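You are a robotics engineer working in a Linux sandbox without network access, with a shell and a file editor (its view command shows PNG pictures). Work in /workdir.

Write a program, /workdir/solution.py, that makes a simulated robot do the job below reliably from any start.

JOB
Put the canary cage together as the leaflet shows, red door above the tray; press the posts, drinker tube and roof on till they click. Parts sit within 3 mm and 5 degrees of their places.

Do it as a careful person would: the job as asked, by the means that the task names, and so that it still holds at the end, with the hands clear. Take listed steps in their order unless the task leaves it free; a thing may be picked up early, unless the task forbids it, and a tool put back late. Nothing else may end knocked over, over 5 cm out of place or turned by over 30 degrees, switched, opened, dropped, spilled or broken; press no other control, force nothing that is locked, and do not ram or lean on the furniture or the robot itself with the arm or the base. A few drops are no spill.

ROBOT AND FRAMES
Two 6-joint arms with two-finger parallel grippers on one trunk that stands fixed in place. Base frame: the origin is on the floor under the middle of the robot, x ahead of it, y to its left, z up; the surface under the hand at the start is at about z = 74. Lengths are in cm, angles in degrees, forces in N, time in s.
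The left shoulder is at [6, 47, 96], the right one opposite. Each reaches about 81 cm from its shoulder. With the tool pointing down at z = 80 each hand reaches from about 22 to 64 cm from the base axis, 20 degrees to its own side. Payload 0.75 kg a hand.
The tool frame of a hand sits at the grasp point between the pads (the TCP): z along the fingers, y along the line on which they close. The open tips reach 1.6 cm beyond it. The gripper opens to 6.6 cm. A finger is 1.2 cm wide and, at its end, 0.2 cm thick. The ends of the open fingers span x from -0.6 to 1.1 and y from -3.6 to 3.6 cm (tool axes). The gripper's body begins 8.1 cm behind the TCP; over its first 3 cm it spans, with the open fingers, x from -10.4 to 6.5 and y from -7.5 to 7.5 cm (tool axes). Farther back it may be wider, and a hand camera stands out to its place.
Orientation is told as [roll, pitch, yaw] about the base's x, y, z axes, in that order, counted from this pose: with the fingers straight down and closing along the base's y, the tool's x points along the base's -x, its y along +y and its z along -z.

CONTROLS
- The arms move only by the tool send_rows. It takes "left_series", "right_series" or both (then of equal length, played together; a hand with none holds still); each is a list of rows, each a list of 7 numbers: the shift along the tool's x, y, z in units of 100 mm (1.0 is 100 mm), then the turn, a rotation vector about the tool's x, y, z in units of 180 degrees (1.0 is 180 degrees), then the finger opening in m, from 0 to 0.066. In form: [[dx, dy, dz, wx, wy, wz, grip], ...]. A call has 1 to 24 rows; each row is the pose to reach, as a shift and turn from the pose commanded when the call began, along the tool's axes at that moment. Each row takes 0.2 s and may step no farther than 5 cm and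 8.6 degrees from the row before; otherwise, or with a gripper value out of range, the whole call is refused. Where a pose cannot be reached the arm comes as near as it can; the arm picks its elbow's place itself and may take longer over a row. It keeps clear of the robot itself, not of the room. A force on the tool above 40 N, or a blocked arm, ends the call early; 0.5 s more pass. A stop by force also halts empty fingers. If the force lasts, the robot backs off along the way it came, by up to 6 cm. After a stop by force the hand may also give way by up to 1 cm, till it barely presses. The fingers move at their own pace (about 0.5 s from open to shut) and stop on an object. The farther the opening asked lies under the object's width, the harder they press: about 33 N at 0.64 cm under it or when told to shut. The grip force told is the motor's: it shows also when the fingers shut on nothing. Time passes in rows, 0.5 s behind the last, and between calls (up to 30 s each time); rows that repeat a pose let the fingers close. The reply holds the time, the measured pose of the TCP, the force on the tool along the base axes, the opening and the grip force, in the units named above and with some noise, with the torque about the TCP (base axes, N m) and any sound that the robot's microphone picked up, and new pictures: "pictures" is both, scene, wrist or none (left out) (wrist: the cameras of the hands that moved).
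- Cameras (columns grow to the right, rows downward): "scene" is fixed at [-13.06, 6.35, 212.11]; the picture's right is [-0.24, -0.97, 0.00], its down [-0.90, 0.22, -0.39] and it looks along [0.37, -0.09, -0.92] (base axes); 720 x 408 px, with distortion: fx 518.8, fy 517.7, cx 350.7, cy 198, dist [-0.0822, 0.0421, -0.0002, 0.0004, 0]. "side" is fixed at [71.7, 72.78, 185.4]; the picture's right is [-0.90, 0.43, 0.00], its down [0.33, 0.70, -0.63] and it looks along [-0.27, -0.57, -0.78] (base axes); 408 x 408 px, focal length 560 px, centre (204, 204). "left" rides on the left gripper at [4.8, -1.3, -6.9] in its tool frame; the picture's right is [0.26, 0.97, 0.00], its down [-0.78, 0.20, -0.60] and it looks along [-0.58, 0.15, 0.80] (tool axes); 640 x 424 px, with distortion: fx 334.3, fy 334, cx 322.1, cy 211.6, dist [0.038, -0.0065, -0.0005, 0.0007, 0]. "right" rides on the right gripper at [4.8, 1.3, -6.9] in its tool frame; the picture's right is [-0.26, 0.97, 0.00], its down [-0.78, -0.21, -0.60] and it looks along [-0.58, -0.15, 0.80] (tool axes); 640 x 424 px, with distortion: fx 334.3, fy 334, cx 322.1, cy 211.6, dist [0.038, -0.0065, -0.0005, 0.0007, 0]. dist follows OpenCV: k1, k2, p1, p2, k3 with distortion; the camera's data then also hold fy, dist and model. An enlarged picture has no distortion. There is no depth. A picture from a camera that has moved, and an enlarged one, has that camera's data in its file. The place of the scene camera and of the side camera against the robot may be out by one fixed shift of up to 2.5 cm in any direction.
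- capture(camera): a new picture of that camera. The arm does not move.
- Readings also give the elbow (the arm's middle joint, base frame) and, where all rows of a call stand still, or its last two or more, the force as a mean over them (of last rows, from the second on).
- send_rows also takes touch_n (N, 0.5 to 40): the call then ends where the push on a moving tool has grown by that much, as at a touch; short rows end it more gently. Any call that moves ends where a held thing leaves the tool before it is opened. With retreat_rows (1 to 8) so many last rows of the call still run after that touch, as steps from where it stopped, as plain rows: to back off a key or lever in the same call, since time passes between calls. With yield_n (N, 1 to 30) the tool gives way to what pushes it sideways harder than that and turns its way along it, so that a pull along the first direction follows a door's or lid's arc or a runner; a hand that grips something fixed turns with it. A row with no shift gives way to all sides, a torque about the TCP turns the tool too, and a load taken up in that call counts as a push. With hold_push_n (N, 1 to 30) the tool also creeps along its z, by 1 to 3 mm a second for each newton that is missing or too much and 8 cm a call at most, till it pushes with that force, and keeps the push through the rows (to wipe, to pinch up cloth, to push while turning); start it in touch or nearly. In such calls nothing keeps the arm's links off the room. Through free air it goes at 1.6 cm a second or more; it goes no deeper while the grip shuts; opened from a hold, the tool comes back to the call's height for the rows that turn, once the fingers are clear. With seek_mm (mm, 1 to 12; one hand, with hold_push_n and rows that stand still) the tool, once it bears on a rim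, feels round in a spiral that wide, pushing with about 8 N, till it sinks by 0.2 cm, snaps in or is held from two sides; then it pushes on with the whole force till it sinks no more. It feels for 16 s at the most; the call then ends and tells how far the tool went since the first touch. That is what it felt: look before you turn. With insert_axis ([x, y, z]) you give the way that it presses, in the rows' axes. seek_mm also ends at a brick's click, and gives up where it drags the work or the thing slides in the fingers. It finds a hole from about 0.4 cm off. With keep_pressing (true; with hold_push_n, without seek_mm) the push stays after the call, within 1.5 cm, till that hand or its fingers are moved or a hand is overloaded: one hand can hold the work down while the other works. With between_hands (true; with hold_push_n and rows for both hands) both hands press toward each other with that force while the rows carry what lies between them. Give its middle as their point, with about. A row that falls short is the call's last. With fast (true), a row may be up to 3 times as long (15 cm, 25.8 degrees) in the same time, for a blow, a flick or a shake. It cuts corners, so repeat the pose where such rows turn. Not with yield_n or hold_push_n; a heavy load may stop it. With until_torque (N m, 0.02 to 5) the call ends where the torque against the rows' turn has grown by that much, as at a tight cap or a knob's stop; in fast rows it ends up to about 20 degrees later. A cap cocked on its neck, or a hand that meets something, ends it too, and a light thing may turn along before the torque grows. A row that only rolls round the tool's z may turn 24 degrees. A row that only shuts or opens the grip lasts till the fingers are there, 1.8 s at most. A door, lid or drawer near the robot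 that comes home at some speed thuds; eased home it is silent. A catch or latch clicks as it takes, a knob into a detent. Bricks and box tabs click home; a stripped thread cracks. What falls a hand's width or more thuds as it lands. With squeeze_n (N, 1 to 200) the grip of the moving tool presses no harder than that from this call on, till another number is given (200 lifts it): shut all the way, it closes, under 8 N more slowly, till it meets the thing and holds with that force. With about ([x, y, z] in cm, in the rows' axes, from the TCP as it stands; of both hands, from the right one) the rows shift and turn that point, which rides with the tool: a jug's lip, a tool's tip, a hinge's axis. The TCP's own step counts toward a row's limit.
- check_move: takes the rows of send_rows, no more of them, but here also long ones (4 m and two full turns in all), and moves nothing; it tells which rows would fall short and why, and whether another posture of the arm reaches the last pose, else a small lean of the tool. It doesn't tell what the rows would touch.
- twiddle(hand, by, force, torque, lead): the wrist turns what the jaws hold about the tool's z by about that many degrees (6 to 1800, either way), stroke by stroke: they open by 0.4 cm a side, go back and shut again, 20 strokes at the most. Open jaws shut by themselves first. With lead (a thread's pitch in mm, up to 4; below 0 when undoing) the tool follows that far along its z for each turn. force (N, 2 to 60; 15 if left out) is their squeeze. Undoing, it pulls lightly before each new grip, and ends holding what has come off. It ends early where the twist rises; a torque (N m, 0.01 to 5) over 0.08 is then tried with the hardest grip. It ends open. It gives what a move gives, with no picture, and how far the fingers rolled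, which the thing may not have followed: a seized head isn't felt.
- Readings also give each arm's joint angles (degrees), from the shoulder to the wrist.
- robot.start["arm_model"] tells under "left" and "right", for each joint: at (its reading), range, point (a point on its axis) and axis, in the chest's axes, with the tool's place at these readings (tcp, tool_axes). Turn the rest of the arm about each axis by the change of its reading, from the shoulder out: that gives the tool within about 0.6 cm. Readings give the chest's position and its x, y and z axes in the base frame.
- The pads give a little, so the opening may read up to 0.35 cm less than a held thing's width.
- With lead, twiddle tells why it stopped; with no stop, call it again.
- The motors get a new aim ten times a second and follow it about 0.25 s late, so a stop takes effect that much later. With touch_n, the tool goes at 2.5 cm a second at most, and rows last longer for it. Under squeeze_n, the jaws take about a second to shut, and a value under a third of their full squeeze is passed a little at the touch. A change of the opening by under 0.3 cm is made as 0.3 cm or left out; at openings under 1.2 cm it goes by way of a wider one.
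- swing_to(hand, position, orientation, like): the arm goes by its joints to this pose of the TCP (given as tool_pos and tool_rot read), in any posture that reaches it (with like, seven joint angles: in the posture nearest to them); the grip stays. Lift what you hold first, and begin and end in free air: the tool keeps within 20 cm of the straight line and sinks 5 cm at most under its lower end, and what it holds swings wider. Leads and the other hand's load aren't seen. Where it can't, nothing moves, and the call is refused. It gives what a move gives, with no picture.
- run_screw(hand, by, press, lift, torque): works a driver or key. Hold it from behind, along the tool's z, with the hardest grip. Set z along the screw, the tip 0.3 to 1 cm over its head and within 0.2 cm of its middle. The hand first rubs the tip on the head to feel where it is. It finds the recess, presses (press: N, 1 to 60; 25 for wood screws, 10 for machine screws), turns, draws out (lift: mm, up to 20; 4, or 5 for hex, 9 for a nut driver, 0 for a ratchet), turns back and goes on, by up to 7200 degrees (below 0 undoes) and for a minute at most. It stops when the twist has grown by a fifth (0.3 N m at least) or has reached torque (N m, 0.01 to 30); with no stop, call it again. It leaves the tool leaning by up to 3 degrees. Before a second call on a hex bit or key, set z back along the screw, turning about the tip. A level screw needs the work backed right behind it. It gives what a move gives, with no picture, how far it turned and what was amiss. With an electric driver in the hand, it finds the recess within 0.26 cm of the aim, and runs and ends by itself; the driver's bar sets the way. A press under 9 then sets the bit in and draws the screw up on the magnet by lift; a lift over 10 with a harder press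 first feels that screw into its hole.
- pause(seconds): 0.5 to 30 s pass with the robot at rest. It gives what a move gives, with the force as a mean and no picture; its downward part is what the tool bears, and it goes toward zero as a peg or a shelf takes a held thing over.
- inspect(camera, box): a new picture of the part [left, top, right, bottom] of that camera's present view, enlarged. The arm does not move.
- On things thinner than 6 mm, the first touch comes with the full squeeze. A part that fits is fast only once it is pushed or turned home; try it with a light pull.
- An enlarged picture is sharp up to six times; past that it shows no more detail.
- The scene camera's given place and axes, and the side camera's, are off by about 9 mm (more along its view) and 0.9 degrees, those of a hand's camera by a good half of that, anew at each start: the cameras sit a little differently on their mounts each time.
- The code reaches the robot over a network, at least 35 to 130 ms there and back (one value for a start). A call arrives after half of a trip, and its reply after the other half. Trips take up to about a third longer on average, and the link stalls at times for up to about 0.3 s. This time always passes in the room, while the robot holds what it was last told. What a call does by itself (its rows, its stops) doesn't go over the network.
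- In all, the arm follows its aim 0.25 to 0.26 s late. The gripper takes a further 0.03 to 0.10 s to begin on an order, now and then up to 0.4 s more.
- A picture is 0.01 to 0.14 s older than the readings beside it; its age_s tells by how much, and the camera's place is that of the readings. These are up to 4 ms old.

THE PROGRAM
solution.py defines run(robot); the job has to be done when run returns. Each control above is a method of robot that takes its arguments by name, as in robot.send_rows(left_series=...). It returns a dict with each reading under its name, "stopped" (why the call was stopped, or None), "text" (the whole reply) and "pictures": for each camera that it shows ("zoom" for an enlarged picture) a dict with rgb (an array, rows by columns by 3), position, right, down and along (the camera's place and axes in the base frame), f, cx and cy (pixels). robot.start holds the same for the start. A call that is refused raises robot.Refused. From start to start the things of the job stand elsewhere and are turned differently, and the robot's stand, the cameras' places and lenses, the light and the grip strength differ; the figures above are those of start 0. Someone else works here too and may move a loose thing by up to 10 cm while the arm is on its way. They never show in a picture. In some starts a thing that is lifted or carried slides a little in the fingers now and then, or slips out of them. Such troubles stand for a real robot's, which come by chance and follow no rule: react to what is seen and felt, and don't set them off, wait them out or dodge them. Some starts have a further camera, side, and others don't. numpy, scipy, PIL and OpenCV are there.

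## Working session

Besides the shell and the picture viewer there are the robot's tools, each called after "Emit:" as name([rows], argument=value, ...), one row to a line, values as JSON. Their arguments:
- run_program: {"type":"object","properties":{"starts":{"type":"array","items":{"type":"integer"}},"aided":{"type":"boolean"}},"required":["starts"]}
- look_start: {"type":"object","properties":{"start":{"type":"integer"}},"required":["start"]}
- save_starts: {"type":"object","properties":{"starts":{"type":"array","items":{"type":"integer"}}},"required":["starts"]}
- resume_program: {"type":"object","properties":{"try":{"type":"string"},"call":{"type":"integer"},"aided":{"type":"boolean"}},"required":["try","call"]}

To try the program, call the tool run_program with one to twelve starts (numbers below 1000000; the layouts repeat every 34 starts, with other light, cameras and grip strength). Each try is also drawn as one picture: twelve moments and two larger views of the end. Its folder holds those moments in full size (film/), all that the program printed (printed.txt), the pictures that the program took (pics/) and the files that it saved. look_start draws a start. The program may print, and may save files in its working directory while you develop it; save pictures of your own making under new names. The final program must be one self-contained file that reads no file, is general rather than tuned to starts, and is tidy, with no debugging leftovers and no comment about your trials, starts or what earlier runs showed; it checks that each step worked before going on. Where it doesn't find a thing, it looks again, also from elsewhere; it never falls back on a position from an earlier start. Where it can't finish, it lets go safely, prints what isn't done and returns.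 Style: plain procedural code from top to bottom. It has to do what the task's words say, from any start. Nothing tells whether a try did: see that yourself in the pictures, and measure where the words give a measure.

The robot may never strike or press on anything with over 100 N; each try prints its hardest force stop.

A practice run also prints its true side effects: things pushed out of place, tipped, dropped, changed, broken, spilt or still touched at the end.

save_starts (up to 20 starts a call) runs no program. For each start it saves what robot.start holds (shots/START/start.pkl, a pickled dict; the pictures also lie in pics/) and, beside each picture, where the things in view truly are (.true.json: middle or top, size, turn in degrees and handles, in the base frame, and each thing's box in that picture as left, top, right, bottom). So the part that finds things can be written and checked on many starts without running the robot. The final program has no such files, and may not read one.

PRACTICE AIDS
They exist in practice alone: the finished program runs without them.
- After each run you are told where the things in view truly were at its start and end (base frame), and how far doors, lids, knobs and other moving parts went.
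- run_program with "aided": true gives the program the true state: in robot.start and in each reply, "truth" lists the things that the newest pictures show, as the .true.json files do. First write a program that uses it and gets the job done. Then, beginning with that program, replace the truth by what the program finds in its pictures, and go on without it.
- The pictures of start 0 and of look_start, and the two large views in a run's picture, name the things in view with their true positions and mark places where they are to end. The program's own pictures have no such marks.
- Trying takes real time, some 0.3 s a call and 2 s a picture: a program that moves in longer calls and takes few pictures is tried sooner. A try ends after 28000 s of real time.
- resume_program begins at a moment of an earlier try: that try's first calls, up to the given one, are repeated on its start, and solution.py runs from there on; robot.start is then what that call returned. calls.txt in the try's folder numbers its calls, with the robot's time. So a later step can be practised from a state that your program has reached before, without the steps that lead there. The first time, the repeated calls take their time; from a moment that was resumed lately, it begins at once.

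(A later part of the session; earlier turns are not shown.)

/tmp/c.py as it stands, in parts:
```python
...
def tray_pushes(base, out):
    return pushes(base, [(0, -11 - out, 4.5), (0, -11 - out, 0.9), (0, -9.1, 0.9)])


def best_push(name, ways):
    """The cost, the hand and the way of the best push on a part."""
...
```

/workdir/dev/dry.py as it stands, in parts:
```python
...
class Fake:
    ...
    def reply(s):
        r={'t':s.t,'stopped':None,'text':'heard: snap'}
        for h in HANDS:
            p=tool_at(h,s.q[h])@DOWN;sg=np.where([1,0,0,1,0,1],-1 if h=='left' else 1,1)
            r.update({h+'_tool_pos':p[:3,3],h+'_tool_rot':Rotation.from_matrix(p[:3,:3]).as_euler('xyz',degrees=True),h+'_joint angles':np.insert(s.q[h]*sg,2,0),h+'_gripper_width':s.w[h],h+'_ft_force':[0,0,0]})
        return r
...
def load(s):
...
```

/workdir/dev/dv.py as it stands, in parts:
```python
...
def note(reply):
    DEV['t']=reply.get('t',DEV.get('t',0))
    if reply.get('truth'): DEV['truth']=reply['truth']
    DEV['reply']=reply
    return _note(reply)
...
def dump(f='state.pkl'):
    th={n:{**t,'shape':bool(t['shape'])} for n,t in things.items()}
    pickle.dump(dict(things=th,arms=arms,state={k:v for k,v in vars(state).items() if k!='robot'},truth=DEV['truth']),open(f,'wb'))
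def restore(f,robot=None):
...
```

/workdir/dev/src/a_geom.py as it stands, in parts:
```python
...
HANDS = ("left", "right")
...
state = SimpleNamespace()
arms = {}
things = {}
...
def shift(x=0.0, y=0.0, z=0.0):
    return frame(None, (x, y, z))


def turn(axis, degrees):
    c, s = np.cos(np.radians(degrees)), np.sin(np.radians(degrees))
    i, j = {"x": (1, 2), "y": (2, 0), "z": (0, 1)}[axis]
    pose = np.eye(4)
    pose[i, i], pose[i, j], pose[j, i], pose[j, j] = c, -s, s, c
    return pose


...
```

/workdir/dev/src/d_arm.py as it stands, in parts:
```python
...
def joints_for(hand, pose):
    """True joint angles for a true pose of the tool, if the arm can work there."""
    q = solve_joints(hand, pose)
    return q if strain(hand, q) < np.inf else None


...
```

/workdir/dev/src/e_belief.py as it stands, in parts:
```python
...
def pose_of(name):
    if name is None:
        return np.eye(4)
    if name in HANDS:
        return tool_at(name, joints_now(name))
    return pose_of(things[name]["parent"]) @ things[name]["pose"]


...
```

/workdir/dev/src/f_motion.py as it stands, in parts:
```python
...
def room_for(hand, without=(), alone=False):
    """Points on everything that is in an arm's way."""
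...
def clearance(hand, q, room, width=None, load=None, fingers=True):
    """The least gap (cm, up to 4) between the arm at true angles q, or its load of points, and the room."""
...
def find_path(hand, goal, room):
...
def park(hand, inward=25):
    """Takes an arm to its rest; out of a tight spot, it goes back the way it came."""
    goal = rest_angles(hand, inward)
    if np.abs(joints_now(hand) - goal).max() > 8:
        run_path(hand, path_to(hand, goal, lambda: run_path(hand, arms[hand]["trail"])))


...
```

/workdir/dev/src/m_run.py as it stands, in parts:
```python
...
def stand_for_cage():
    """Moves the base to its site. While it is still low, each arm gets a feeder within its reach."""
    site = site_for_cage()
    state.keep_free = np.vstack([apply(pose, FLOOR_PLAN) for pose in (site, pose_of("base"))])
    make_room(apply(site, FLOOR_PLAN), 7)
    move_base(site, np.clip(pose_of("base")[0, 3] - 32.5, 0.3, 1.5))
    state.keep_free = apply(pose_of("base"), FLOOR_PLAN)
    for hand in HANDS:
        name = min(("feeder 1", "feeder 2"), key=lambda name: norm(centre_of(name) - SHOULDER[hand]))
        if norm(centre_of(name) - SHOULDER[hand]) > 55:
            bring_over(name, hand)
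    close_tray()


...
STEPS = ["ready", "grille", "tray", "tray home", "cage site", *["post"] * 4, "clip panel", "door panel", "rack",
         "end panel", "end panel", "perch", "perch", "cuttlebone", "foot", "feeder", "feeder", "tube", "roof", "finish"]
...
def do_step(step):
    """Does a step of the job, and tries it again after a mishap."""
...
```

Emit:
run_program(starts=[312,313,314,315,316,317,318,319,320,321,322,323], aided=false)

```text
start 312: the program ran to its end; ended at 1219 s after 699 calls; force stops 0; side effects: none; picture: runs/046_start312/film.png
truly, at the start (base frame, cm): cage base middle [45.4, -8.1, 76.3], turned -92.0 degrees; dirt tray middle [35.8, 18.7, 75.0], turned -91.0 degrees; floor grille middle [27.2, -31.8, 75.1], turned -92.0 degrees; door panel middle [60.1, 27.4, 81.5], turned -61.0 degrees; clip panel middle [62.8, 28.9, 81.5], turned 119.0 degrees; end panel middle [51.6, 30.9, 81.5], turned -61.0 degrees; end panel middle [58.5, 18.3, 81.5], turned -61.0 degrees; perch middle [37.3, -29.3, 75.8], turned 1.0 degrees; perch middle [40.9, -29.2, 75.8], turned 1.0 degrees; cuttlebone middle [44.6, -51.7, 77.5], turned 101.0 degrees; seed feeder middle [37.3, -60.0, 76.0], turned -139.0 degrees; seed feeder middle [51.2, -53.6, 76.0], turned -42.0 degrees; drinker foot middle [26.8, -0.8, 76.1], turned 55.0 degrees; corner post middle [57.6, 6.2, 83.0], turned -81.0 degrees; corner post middle [58.4, 1.3, 83.0], turned -81.0 degrees; corner post middle [59.1, -3.6, 83.0], turned -81.0 degrees
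truly, at the end (base frame, cm): cage base middle [34.1, -2.2, 76.3], turned -90.0 degrees; dirt tray middle [31.8, -2.2, 75.4], turned -90.0 degrees; floor grille middle [34.2, -2.1, 77.7], turned 90.0 degrees; door panel middle [28.6, -2.2, 85.6], turned -90.0 degrees; clip panel middle [39.4, -2.1, 85.5], turned 90.0 degrees; end panel middle [34.2, -12.2, 85.5], turned 180.0 degrees; end panel middle [34.2, 7.9, 85.5], turned 0.0 degrees; perch middle [34.0, 2.4, 85.6], turned -89.0 degrees; perch middle [34.2, -6.6, 85.6], turned -89.0 degrees; cuttlebone middle [39.3, -2.1, 86.9], turned -90.0 degrees; seed feeder middle [34.2, -13.6, 81.9], turned 0.0 degrees; seed feeder middle [34.1, 9.3, 81.9], turned -180.0 degrees; drinker foot middle [27.4, -9.3, 82.8], turned -90.0 degrees; corner post middle [28.1, -12.2, 85.3], turned -180.0 degrees; corner post middle [28.1, 7.8, 85.3], turned -90.0 degrees; corner post middle [40.1, -12.1, 85.3], turned -89.0 degrees
The cage is put together.

start 313: the program ran to its end; ended at 1151 s after 660 calls; force stops 0; side effects: none; picture: runs/046_start313/film.png
truly, at the start (base frame, cm): cage base middle [45.7, -2.2, 76.3], turned -96.0 degrees; dirt tray middle [35.5, 33.8, 75.0], turned -91.0 degrees; floor grille middle [34.2, -28.1, 75.1], turned -90.0 degrees; door panel middle [54.0, 28.8, 81.5], turned -93.0 degrees; clip panel middle [57.1, 28.6, 81.5], turned 87.0 degrees; end panel middle [48.7, 36.3, 81.5], turned -93.0 degrees; end panel middle [47.9, 21.9, 81.5], turned -93.0 degrees; perch middle [42.4, -23.7, 75.8], turned 1.0 degrees; perch middle [46.0, -23.7, 75.8], turned 1.0 degrees; cuttlebone middle [51.4, -44.0, 77.5], turned 83.0 degrees; seed feeder middle [40.0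, -42.8, 76.0], turned -166.0 degrees; seed feeder middle [40.5, -55.6, 76.0], turned 35.0 degrees; drinker foot middle [31.8, 13.9, 76.1], turned -106.0 degrees; corner post middle [58.9, 10.1, 83.0], turned -82.0 degrees; corner post middle [59.6, 5.2, 83.0], turned -82.0 degrees; corner post middle [60.3, 0.2, 83.0], turned -82.0 degrees
truly, at the end (base frame, cm): cage base middle [33.1, -2.9, 76.3], turned -89.0 degrees; dirt tray middle [30.6, -2.9, 75.4], turned -88.0 degrees; floor grille middle [33.1, -2.9, 77.7], turned 91.0 degrees; door panel middle [27.6, -3.1, 85.5], turned -88.0 degrees; clip panel middle [38.4, -2.7, 85.5], turned 91.0 degrees; end panel middle [33.4, -12.9, 85.5], turned -179.0 degrees; end panel middle [32.9, 7.2, 85.5], turned -178.0 degrees; perch middle [32.9, 1.6, 85.6], turned -88.0 degrees; perch middle [33.2, -7.3, 85.6], turned -88.0 degrees; cuttlebone middle [38.2, -2.6, 86.9], turned -89.0 degrees; seed feeder middle [32.8, 8.6, 81.9], turned -178.0 degrees; seed feeder middle [33.5, -14.3, 81.9], turned 1.0 degrees; drinker foot middle [26.6, -10.2, 82.8], turned -88.0 degrees; corner post middle [39.4, -12.7, 85.3], turned -179.0 degrees; corner post middle [27.4, -13.0, 85.3], turned -88.0 degrees; corner post middle [26.9, 7.0, 85.3], turned -88.0 degrees
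The cage is put together.

start 314: the program ran to its end; ended at 972 s after 519 calls; force stops 0; side effects: none; picture: runs/046_start314/film.png
truly, at the start (base frame, cm): cage base middle [45.7, -11.7, 76.3], turned 94.0 degrees; dirt tray middle [31.5, 16.9, 75.0], turned 90.0 degrees; floor grille middle [28.5, -33.9, 75.1], turned -91.0 degrees; door panel middle [52.4, 22.6, 81.5], turned -100.0 degrees; clip panel middle [55.4, 22.0, 81.5], turned 80.0 degrees; end panel middle [48.0, 30.6, 81.5], turned -100.0 degrees; end panel middle [45.5, 16.4, 81.5], turned -100.0 degrees; perch middle [37.6, -32.6, 75.8], turned 1.0 degrees; perch middle [41.2, -32.6, 75.8], turned 1.0 degrees; cuttlebone middle [36.0, -56.0, 77.5], turned -136.0 degrees; seed feeder middle [29.9, -63.2, 76.0], turned -179.0 degrees; seed feeder middle [36.5, -49.7, 76.0], turned -90.0 degrees; drinker foot middle [30.3, -14.0, 76.1], turned -67.0 degrees; corner post middle [59.5, -1.8, 83.0], turned -85.0 degrees; corner post middle [59.9, -6.8, 83.0], turned -85.0 degrees; corner post middle [60.4, -11.7, 83.0], turned -85.0 degrees
truly, at the end (base frame, cm): cage base middle [33.5, -1.8, 76.3], turned -90.0 degrees; dirt tray middle [31.0, -1.8, 75.4], turned -90.0 degrees; floor grille middle [33.6, -1.9, 77.7], turned -90.0 degrees; door panel middle [28.0, -1.8, 85.5], turned -90.0 degrees; clip panel middle [38.7, -1.8, 85.5], turned 90.0 degrees; end panel middle [30.6, 41.6, 74.2], turned -110.0 degrees; end panel middle [45.5, 16.4, 81.5], turned -100.0 degrees; perch middle [37.6, -32.6, 75.8], turned 1.0 degrees; perch middle [41.2, -32.6, 75.8], turned 1.0 degrees; cuttlebone middle [36.0, -56.0, 77.5], turned -136.0 degrees; seed feeder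 middle [29.9, -63.2, 76.0], turned -179.0 degrees; seed feeder middle [28.3, 27.9, 76.0], turned -132.0 degrees; drinker foot middle [30.4, -32.2, 76.1], turned 140.0 degrees; corner post middle [27.5, -11.8, 85.3], turned -1.0 degrees; corner post middle [39.5, -11.8, 85.3], turned -89.0 degrees; corner post middle [39.5, 8.2, 85.3], turned 0.0 degrees
end panel: the end panel has slipped out of the fingers; trying again
end panel: the arms can't bring the end panel to its place; trying again
end panel: the arms can't bring the end panel to its place; trying again
end panel: the arms can't bring the end panel to its place; trying again
Stopped: the arms can't bring the end panel to its place. Not done: end panel, end panel, perch, perch, cuttlebone, foot, feeder, feeder, tube, roof, finish

start 315: the program ran to its end; ended at 1314 s after 741 calls; force stops 0; side effects: none; picture: runs/046_start315/film.png
truly, at the start (base frame, cm): cage base middle [51.3, -0.5, 76.3], turned -91.0 degrees; dirt tray middle [35.8, 27.3, 75.0], turned -104.0 degrees; floor grille middle [33.4, -22.9, 75.1], turned -86.0 degrees; door panel middle [57.2, 33.3, 81.5], turned -84.0 degrees; clip panel middle [60.2, 33.6, 81.5], turned 96.0 degrees; end panel middle [50.7, 39.9, 81.5], turned -84.0 degrees; end panel middle [52.1, 25.6, 81.5], turned -84.0 degrees; perch middle [43.5, -24.2, 75.8], turned -3.0 degrees; perch middle [47.1, -24.4, 75.8], turned -3.0 degrees; cuttlebone middle [42.9, -47.9, 77.5], turned 174.0 degrees; seed feeder middle [36.2, -38.2, 76.0], turned 101.0 degrees; seed feeder middle [52.7, -47.2, 76.0], turned -49.0 degrees; drinker foot middle [36.1, 8.4, 76.1], turned -168.0 degrees; corner post middle [65.0, 1.3, 83.0], turned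 -88.0 degrees; corner post middle [65.2, -3.7, 83.0], turned -88.0 degrees; corner post middle [65.4, -8.6, 83.0], turned -88.0 degrees
truly, at the end (base frame, cm): cage base middle [34.4, -2.3, 76.3], turned -89.0 degrees; dirt tray middle [31.9, -2.5, 75.4], turned -89.0 degrees; floor grille middle [34.4, -2.3, 77.7], turned 91.0 degrees; door panel middle [28.8, -2.5, 85.6], turned -89.0 degrees; clip panel middle [39.6, -2.2, 85.5], turned 91.0 degrees; end panel middle [34.4, -12.4, 85.5], turned -179.0 degrees; end panel middle [34.2, 7.7, 85.5], turned -179.0 degrees; perch middle [34.2, 2.2, 85.6], turned -88.0 degrees; perch middle [34.3, -6.8, 85.6], turned -88.0 degrees; cuttlebone middle [39.5, -2.2, 86.9], turned 91.0 degrees; seed feeder middle [34.1, 9.1, 81.9], turned -179.0 degrees; seed feeder middle [34.4, -13.8, 81.9], turned 1.0 degrees; drinker foot middle [27.8, -9.5, 82.8], turned -89.0 degrees; corner post middle [28.2, 7.6, 85.3], turned -89.0 degrees; corner post middle [28.5, -12.4, 85.3], turned 178.0 degrees; corner post middle [40.2, 7.7, 85.3], turned 1.0 degrees
tube: the base is not where it was; trying again
The cage is put together.

start 316: the program ran to its end; ended at 1211 s after 688 calls; force stops 0; side effects: none; picture: runs/046_start316/film.png
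truly, at the start (base frame, cm): cage base middle [50.8, -8.6, 76.3], turned -95.0 degrees; dirt tray middle [37.3, 17.3, 75.0], turned -86.0 degrees; floor grille middle [33.9, -33.6, 75.1], turned -91.0 degrees; door panel middle [57.0, 21.2, 81.5], turned -82.0 degrees; clip panel middle [60.0, 21.6, 81.5], turned 98.0 degrees; end panel middle [50.3, 27.5, 81.5], turned -82.0 degrees; end panel middle [52.3, 13.3, 81.5], turned -82.0 degrees; perch middle [42.5, -36.1, 75.8], turned 0.0 degrees; perch middle [46.1, -36.1, 75.8], turned 0.0 degrees; cuttlebone middle [44.3, -23.7, 77.5], turned -172.0 degrees; seed feeder middle [32.0, -50.5, 76.0], turned 158.0 degrees; seed feeder middle [40.3, -58.2, 76.0], turned -161.0 degrees; drinker foot middle [38.4, 0.0, 76.1], turned 162.0 degrees; corner post middle [63.1, -3.3, 83.0], turned -88.0 degrees; corner post middle [63.2, -8.3, 83.0], turned -88.0 degrees; corner post middle [63.4, -13.3, 83.0], turned -88.0 degrees
truly, at the end (base frame, cm): cage base middle [36.1, -2.4, 76.3], turned -86.0 degrees; dirt tray middle [33.7, -2.5, 75.4], turned -86.0 degrees; floor grille middle [36.2, -2.4, 77.7], turned 94.0 degrees; door panel middle [30.6, -2.9, 85.6], turned -86.0 degrees; clip panel middle [41.4, -2.0, 85.5], turned 94.0 degrees; end panel middle [36.9, -12.3, 85.5], turned -176.0 degrees; end panel middle [35.4, 7.6, 85.5], turned 4.0 degrees; perch middle [35.8, 2.1, 85.6], turned -86.0 degrees; perch middle [36.4, -6.9, 85.6], turned -86.0 degrees; cuttlebone middle [41.3, -2.0, 86.9], turned 94.0 degrees; seed feeder middle [35.3, 9.0, 81.9], turned -176.0 degrees; seed feeder middle [37.0, -13.8, 81.9], turned 4.0 degrees; drinker foot middle [30.0, -10.1, 82.8], turned -86.0 degrees; corner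 post middle [30.9, -12.8, 85.3], turned 4.0 degrees; corner post middle [29.4, 7.1, 85.3], turned -85.0 degrees; corner post middle [41.3, 8.1, 85.3], turned 4.0 degrees
The cage is put together.

start 317: the program ran to its end; ended at 415 s after 198 calls; force stops 0; side effects: none; picture: runs/046_start317/film.png
truly, at the start (base frame, cm): cage base middle [39.9, 0.2, 76.3], turned -5.0 degrees; dirt tray middle [32.2, 27.9, 75.0], turned -78.0 degrees; floor grille middle [29.0, -21.7, 75.1], turned -80.0 degrees; door panel middle [61.3, 34.9, 81.5], turned -96.0 degrees; clip panel middle [64.4, 34.6, 81.5], turned 84.0 degrees; end panel middle [56.4, 42.7, 81.5], turned -96.0 degrees; end panel middle [54.8, 28.4, 81.5], turned -96.0 degrees; perch middle [40.1, -18.5, 75.8], turned 0.0 degrees; perch middle [43.7, -18.6, 75.8], turned 0.0 degrees; cuttlebone middle [28.9, -40.7, 77.5], turned -167.0 degrees; seed feeder middle [47.5, -39.2, 76.0], turned 65.0 degrees; seed feeder middle [38.1, -37.3, 76.0], turned -177.0 degrees; drinker foot middle [31.9, 13.1, 76.1], turned 122.0 degrees; corner post middle [56.8, 15.9, 83.0], turned -91.0 degrees; corner post middle [56.7, 10.9, 83.0], turned -91.0 degrees; corner post middle [56.7, 5.9, 83.0], turned -91.0 degrees
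truly, at the end (base frame, cm): cage base middle [33.3, 1.8, 76.3], turned -80.0 degrees; dirt tray middle [30.6, 1.4, 75.4], turned -80.0 degrees; floor grille middle [33.3, 1.8, 77.7], turned 100.0 degrees; door panel middle [61.3, 34.9, 81.5], turned -96.0 degrees; clip panel middle [64.4, 34.6, 81.5], turned 84.0 degrees; end panel middle [56.4, 42.7, 81.5], turned -96.0 degrees; end panel middle [54.8, 28.4, 81.5], turned -96.0 degrees; perch middle [40.1, -18.5, 75.8], turned 0.0 degrees; perch middle [43.7, -18.6, 75.8], turned 0.0 degrees; cuttlebone middle [28.9, -40.7, 77.5], turned -167.0 degrees; seed feeder middle [47.5, -39.2, 76.0], turned 65.0 degrees; seed feeder middle [32.6, 29.7, 76.0], turned -124.0 degrees; drinker foot middle [44.3, 37.7, 76.1], turned -20.0 degrees; corner post middle [56.8, 15.9, 83.0], turned -91.0 degrees; corner post middle [56.7, 10.9, 83.0], turned -91.0 degrees; corner post middle [56.7, 5.9, 83.0], turned -91.0 degrees
cage site: no clear way for the right arm; trying again
cage site: no clear way for the right arm; trying again
cage site: no clear way for the right arm; trying again
cage site: no clear way for the right arm; trying again
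Stopped: no clear way for the right arm. Not done: cage site, post, post, post, post, clip panel, door panel, rack, end panel, end panel, perch, perch, cuttlebone, foot, feeder, feeder, tube, roof, finish

start 318: the program ran to its end; ended at 1203 s after 726 calls; force stops 0; side effects: none; picture: runs/046_start318/film.png
truly, at the start (base frame, cm): cage base middle [40.6, -11.7, 76.3], turned 84.0 degrees; dirt tray middle [32.2, 25.1, 75.0], turned -116.0 degrees; floor grille middle [27.7, -35.4, 75.1], turned -98.0 degrees; door panel middle [55.2, 20.5, 81.5], turned -100.0 degrees; clip panel middle [58.2, 20.0, 81.5], turned 80.0 degrees; end panel middle [50.8, 28.6, 81.5], turned -100.0 degrees; end panel middle [48.3, 14.4, 81.5], turned -100.0 degrees; perch middle [37.6, -33.3, 75.8], turned 3.0 degrees; perch middle [41.2, -33.1, 75.8], turned 3.0 degrees; cuttlebone middle [36.3, -48.0, 77.5], turned 4.0 degrees; seed feeder middle [26.7, -49.4, 76.0], turned -133.0 degrees; seed feeder middle [39.5, -55.3, 76.0], turned 6.0 degrees; drinker foot middle [25.4, 6.5, 76.1], turned 122.0 degrees; corner post middle [55.8, -2.6, 83.0], turned -75.0 degrees; corner post middle [57.1, -7.5, 83.0], turned -75.0 degrees; corner post middle [58.3, -12.3, 83.0], turned -75.0 degrees
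truly, at the end (base frame, cm): cage base middle [33.8, -2.2, 76.3], turned -90.0 degrees; dirt tray middle [31.3, -2.1, 75.4], turned -90.0 degrees; floor grille middle [33.9, -2.2, 77.7], turned 90.0 degrees; door panel middle [28.2, -2.2, 85.6], turned -90.0 degrees; clip panel middle [39.0, -2.2, 85.5], turned 90.0 degrees; end panel middle [33.9, -12.2, 85.5], turned 180.0 degrees; end panel middle [33.9, 7.8, 85.5], turned 0.0 degrees; perch middle [33.7, 2.3, 85.6], turned 90.0 degrees; perch middle [33.8, -6.7, 85.6], turned -90.0 degrees; cuttlebone middle [38.9, -2.1, 86.9], turned 90.0 degrees; seed feeder middle [33.8, 9.2, 81.9], turned -180.0 degrees; seed feeder middle [33.7, -13.6, 81.9], turned 0.0 degrees; drinker foot middle [27.1, -9.3, 82.8], turned -90.0 degrees; corner post middle [39.8, 7.8, 85.3], turned 0.0 degrees; corner post middle [39.8, -12.2, 85.3], turned -88.0 degrees; corner post middle [27.8, 7.8, 85.3], turned 1.0 degrees
The cage is put together.

start 319: the program ran to its end; ended at 1176 s after 681 calls; force stops 0; side effects: none; picture: runs/046_start319/film.png
truly, at the start (base frame, cm): cage base middle [30.8, -1.6, 76.3], turned 55.0 degrees; dirt tray middle [24.1, 33.1, 75.0], turned -90.0 degrees; floor grille middle [22.3, -29.4, 75.1], turned -84.0 degrees; door panel middle [48.6, 33.2, 81.5], turned -104.0 degrees; clip panel middle [51.6, 32.5, 81.5], turned 76.0 degrees; end panel middle [44.8, 41.6, 81.5], turned -104.0 degrees; end panel middle [41.3, 27.7, 81.5], turned -104.0 degrees; perch middle [34.2, -24.0, 75.8], turned -3.0 degrees; perch middle [37.8, -24.1, 75.8], turned -3.0 degrees; cuttlebone middle [49.2, -15.2, 77.5], turned -9.0 degrees; seed feeder middle [24.2,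 -50.8, 76.0], turned 93.0 degrees; seed feeder middle [31.3, -44.3, 76.0], turned 16.0 degrees; drinker foot middle [29.2, 19.0, 76.1], turned -87.0 degrees; corner post middle [52.7, 6.5, 83.0], turned -94.0 degrees; corner post middle [52.4, 1.5, 83.0], turned -94.0 degrees; corner post middle [52.0, -3.5, 83.0], turned -94.0 degrees
truly, at the end (base frame, cm): cage base middle [33.3, -0.3, 76.3], turned -89.0 degrees; dirt tray middle [30.9, -0.2, 75.4], turned -89.0 degrees; floor grille middle [33.3, -0.3, 77.7], turned 91.0 degrees; door panel middle [27.7, -0.4, 85.6], turned -89.0 degrees; clip panel middle [38.5, -0.2, 85.5], turned 91.0 degrees; end panel middle [33.4, -10.3, 85.5], turned -179.0 degrees; end panel middle [33.2, 9.7, 85.5], turned 1.0 degrees; perch middle [33.2, -4.8, 85.6], turned -89.0 degrees; perch middle [33.1, 4.2, 85.6], turned -89.0 degrees; cuttlebone middle [38.4, -0.1, 86.9], turned -89.0 degrees; seed feeder middle [33.5, -11.7, 81.9], turned 1.0 degrees; seed feeder middle [33.4, 11.1, 81.9], turned -179.0 degrees; drinker foot middle [26.7, -7.7, 82.8], turned -89.0 degrees; corner post middle [39.2, 9.8, 85.3], turned 0.0 degrees; corner post middle [27.4, -10.4, 85.3], turned -179.0 degrees; corner post middle [27.2, 9.6, 85.3], turned -90.0 degrees
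The cage is put together.

start 320: the program ran to its end; ended at 1242 s after 724 calls; force stops 0; side effects: none; picture: runs/046_start320/film.png
truly, at the start (base frame, cm): cage base middle [40.6, 3.8, 76.3], turned -94.0 degrees; dirt tray middle [25.7, 31.9, 75.0], turned -86.0 degrees; floor grille middle [22.9, -18.5, 75.1], turned -83.0 degrees; door panel middle [49.8, 38.2, 81.5], turned -82.0 degrees; clip panel middle [52.9, 38.6, 81.5], turned 98.0 degrees; end panel middle [43.1, 44.6, 81.5], turned -82.0 degrees; end panel middle [45.1, 30.3, 81.5], turned -82.0 degrees; perch middle [33.1, -17.7, 75.8], turned -5.0 degrees; perch middle [36.6, -18.1, 75.8], turned -5.0 degrees; cuttlebone middle [57.3, -12.2, 77.5], turned -169.0 degrees; seed feeder middle [24.2, -39.3, 76.0], turned 149.0 degrees; seed feeder middle [32.0, -39.0, 76.0], turned -138.0 degrees; drinker foot middle [27.1, 7.4, 76.1], turned 0.0 degrees; corner post middle [56.0, 16.2, 83.0], turned -97.0 degrees; corner post middle [55.4, 11.3, 83.0], turned -97.0 degrees; corner post middle [54.8, 6.3, 83.0], turned -97.0 degrees
truly, at the end (base frame, cm): cage base middle [33.9, 4.1, 76.3], turned -89.0 degrees; dirt tray middle [31.4, 4.1, 75.4], turned -88.0 degrees; floor grille middle [33.8, 4.2, 77.7], turned 91.0 degrees; door panel middle [28.3, 4.0, 85.6], turned -89.0 degrees; clip panel middle [39.0, 4.3, 85.5], turned 91.0 degrees; end panel middle [34.1, -5.9, 85.5], turned -179.0 degrees; end panel middle [33.6, 14.1, 85.5], turned -179.0 degrees; perch middle [33.7, 8.7, 85.6], turned -88.0 degrees; perch middle [33.8, -0.3, 85.6], turned 91.0 degrees; cuttlebone middle [39.0, 4.2, 86.9], turned 91.0 degrees; seed feeder middle [33.6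, 15.5, 81.9], turned -179.0 degrees; seed feeder middle [34.1, -7.3, 81.9], turned 1.0 degrees; drinker foot middle [27.3, -3.2, 82.8], turned -89.0 degrees; corner post middle [28.1, -6.0, 85.3], turned 1.0 degrees; corner post middle [39.6, 14.3, 85.3], turned -90.0 degrees; corner post middle [40.1, -5.7, 85.3], turned -179.0 degrees
The cage is put together.

start 321: the program ran to its end; ended at 1144 s after 684 calls; force stops 0; side effects: none; picture: runs/046_start321/film.png
truly, at the start (base frame, cm): cage base middle [35.8, -19.3, 76.3], turned 171.0 degrees; dirt tray middle [37.8, 11.1, 75.0], turned -103.0 degrees; floor grille middle [30.1, -39.5, 75.1], turned -90.0 degrees; door panel middle [60.2, 16.6, 81.5], turned -106.0 degrees; clip panel middle [63.1, 15.7, 81.5], turned 74.0 degrees; end panel middle [56.7, 25.1, 81.5], turned -106.0 degrees; end panel middle [52.6, 11.3, 81.5], turned -106.0 degrees; perch middle [38.8, -38.5, 75.8], turned -4.0 degrees; perch middle [42.4, -38.7, 75.8], turned -4.0 degrees; cuttlebone middle [41.7, -61.0, 77.5], turned -149.0 degrees; seed feeder middle [25.0, -56.1, 76.0], turned 107.0 degrees; seed feeder middle [32.3, -67.5, 76.0], turned 175.0 degrees; drinker foot middle [36.2, 33.1, 76.1], turned 93.0 degrees; corner post middle [54.9, -7.1, 83.0], turned -84.0 degrees; corner post middle [55.4, -12.1, 83.0], turned -84.0 degrees; corner post middle [55.9, -17.0, 83.0], turned -84.0 degrees
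truly, at the end (base frame, cm): cage base middle [33.9, -1.9, 76.3], turned -90.0 degrees; dirt tray middle [31.4, -1.8, 75.4], turned -90.0 degrees; floor grille middle [34.0, -1.8, 77.7], turned 90.0 degrees; door panel middle [28.3, -1.9, 85.6], turned -90.0 degrees; clip panel middle [39.1, -1.9, 85.5], turned 90.0 degrees; end panel middle [34.0, -11.9, 85.5], turned 180.0 degrees; end panel middle [33.9, 8.1, 85.5], turned 0.0 degrees; perch middle [33.8, 2.6, 85.6], turned 90.0 degrees; perch middle [33.9, -6.4, 85.6], turned -90.0 degrees; cuttlebone middle [39.0, -2.0, 86.9], turned 90.0 degrees; seed feeder middle [34.0, 9.5, 81.9], turned 180.0 degrees; seed feeder middle [33.9, -13.3, 81.9], turned 0.0 degrees; drinker foot middle [27.2, -9.0, 82.8], turned -90.0 degrees; corner post middle [27.9, -11.9, 85.3], turned -89.0 degrees; corner post middle [27.9, 8.1, 85.3], turned -180.0 degrees; corner post middle [39.9, -11.9, 85.3], turned -179.0 degrees
The cage is put together.

start 322: the program ran to its end; ended at 1213 s after 736 calls; force stops 0; side effects: none; picture: runs/046_start322/film.png
truly, at the start (base frame, cm): cage base middle [50.2, -11.9, 76.3], turned -86.0 degrees; dirt tray middle [35.9, 23.8, 75.0], turned -87.0 degrees; floor grille middle [33.3, -30.7, 75.1], turned -79.0 degrees; door panel middle [54.7, 22.4, 81.5], turned -90.0 degrees; clip panel middle [57.7, 22.3, 81.5], turned 90.0 degrees; end panel middle [49.0, 29.6, 81.5], turned -90.0 degrees; end panel middle [48.9, 15.2, 81.5], turned -90.0 degrees; perch middle [44.6, -38.0, 75.8], turned -4.0 degrees; perch middle [48.1, -38.2, 75.8], turned -4.0 degrees; cuttlebone middle [36.4, -11.5, 77.5], turned -144.0 degrees; seed feeder middle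 [48.4, -60.0, 76.0], turned 148.0 degrees; seed feeder middle [34.1, -57.3, 76.0], turned -79.0 degrees; drinker foot middle [33.3, -3.5, 76.1], turned -6.0 degrees; corner post middle [64.1, -9.4, 83.0], turned -81.0 degrees; corner post middle [64.9, -14.3, 83.0], turned -81.0 degrees; corner post middle [65.7, -19.3, 83.0], turned -81.0 degrees
truly, at the end (base frame, cm): cage base middle [34.2, -2.7, 76.3], turned -92.0 degrees; dirt tray middle [31.8, -2.5, 75.4], turned -92.0 degrees; floor grille middle [34.2, -2.5, 77.7], turned -92.0 degrees; door panel middle [28.6, -2.5, 85.6], turned -92.0 degrees; clip panel middle [39.4, -2.8, 85.5], turned 88.0 degrees; end panel middle [33.8, -12.7, 85.5], turned 178.0 degrees; end panel middle [34.4, 7.4, 85.5], turned 178.0 degrees; perch middle [34.3, 1.9, 85.6], turned 88.0 degrees; perch middle [33.9, -7.2, 85.6], turned -92.0 degrees; cuttlebone middle [39.3, -2.8, 86.9], turned 88.0 degrees; seed feeder middle [33.8, -14.1, 81.9], turned -2.0 degrees; seed feeder middle [34.4, 8.8, 81.9], turned 178.0 degrees; drinker foot middle [27.3, -9.5, 82.8], turned -92.0 degrees; corner post middle [40.5, 7.2, 85.3], turned -2.0 degrees; corner post middle [27.9, -12.5, 85.3], turned -2.0 degrees; corner post middle [39.9, -12.8, 85.3], turned -1.0 degrees
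The cage is put together.

start 323: the program ran to its end; ended at 1202 s after 727 calls; force stops 0; side effects: none; picture: runs/046_start323/film.png
truly, at the start (base frame, cm): cage base middle [45.0, -6.5, 76.3], turned -89.0 degrees; dirt tray middle [30.5, 22.9, 75.0], turned -80.0 degrees; floor grille middle [28.2, -29.9, 75.1], turned -95.0 degrees; door panel middle [51.5, 22.4, 81.5], turned -83.0 degrees; clip panel middle [54.6, 22.8, 81.5], turned 97.0 degrees; end panel middle [44.9, 28.8, 81.5], turned -83.0 degrees; end panel middle [46.8, 14.5, 81.5], turned -83.0 degrees; perch middle [37.7, -28.5, 75.8], turned 0.0 degrees; perch middle [41.3, -28.5, 75.8], turned 0.0 degrees; cuttlebone middle [30.2, -44.1, 77.5], turned -29.0 degrees; seed feeder middle [31.6, -52.1, 76.0], turned -158.0 degrees; seed feeder middle [41.5, -48.7, 76.0], turned -101.0 degrees; drinker foot middle [29.3, 3.2, 76.1], turned 172.0 degrees; corner post middle [58.9, 1.8, 83.0], turned -89.0 degrees; corner post middle [58.9, -3.2, 83.0], turned -89.0 degrees; corner post middle [59.0, -8.2, 83.0], turned -89.0 degrees
truly, at the end (base frame, cm): cage base middle [34.8, -2.5, 76.3], turned -91.0 degrees; dirt tray middle [32.4, -2.5, 75.4], turned -91.0 degrees; floor grille middle [34.9, -2.5, 77.7], turned 89.0 degrees; door panel middle [29.3, -2.4, 85.5], turned -91.0 degrees; clip panel middle [40.1, -2.5, 85.5], turned 89.0 degrees; end panel middle [34.7, -12.5, 85.5], turned 179.0 degrees; end panel middle [35.0, 7.5, 85.5], turned -1.0 degrees; perch middle [34.8, 1.9, 85.6], turned -91.0 degrees; perch middle [34.8, -7.0, 85.6], turned -90.0 degrees; cuttlebone middle [40.0, -2.4, 86.9], turned 89.0 degrees; seed feeder middle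 [34.7, -13.9, 81.9], turned -1.0 degrees; seed feeder middle [35.1, 8.9, 81.9], turned 179.0 degrees; drinker foot middle [28.0, -9.6, 82.8], turned -91.0 degrees; corner post middle [28.7, -12.4, 85.3], turned -180.0 degrees; corner post middle [29.0, 7.6, 85.3], turned -90.0 degrees; corner post middle [41.0, 7.4, 85.3], turned 0.0 degrees
The cage is put together.
```

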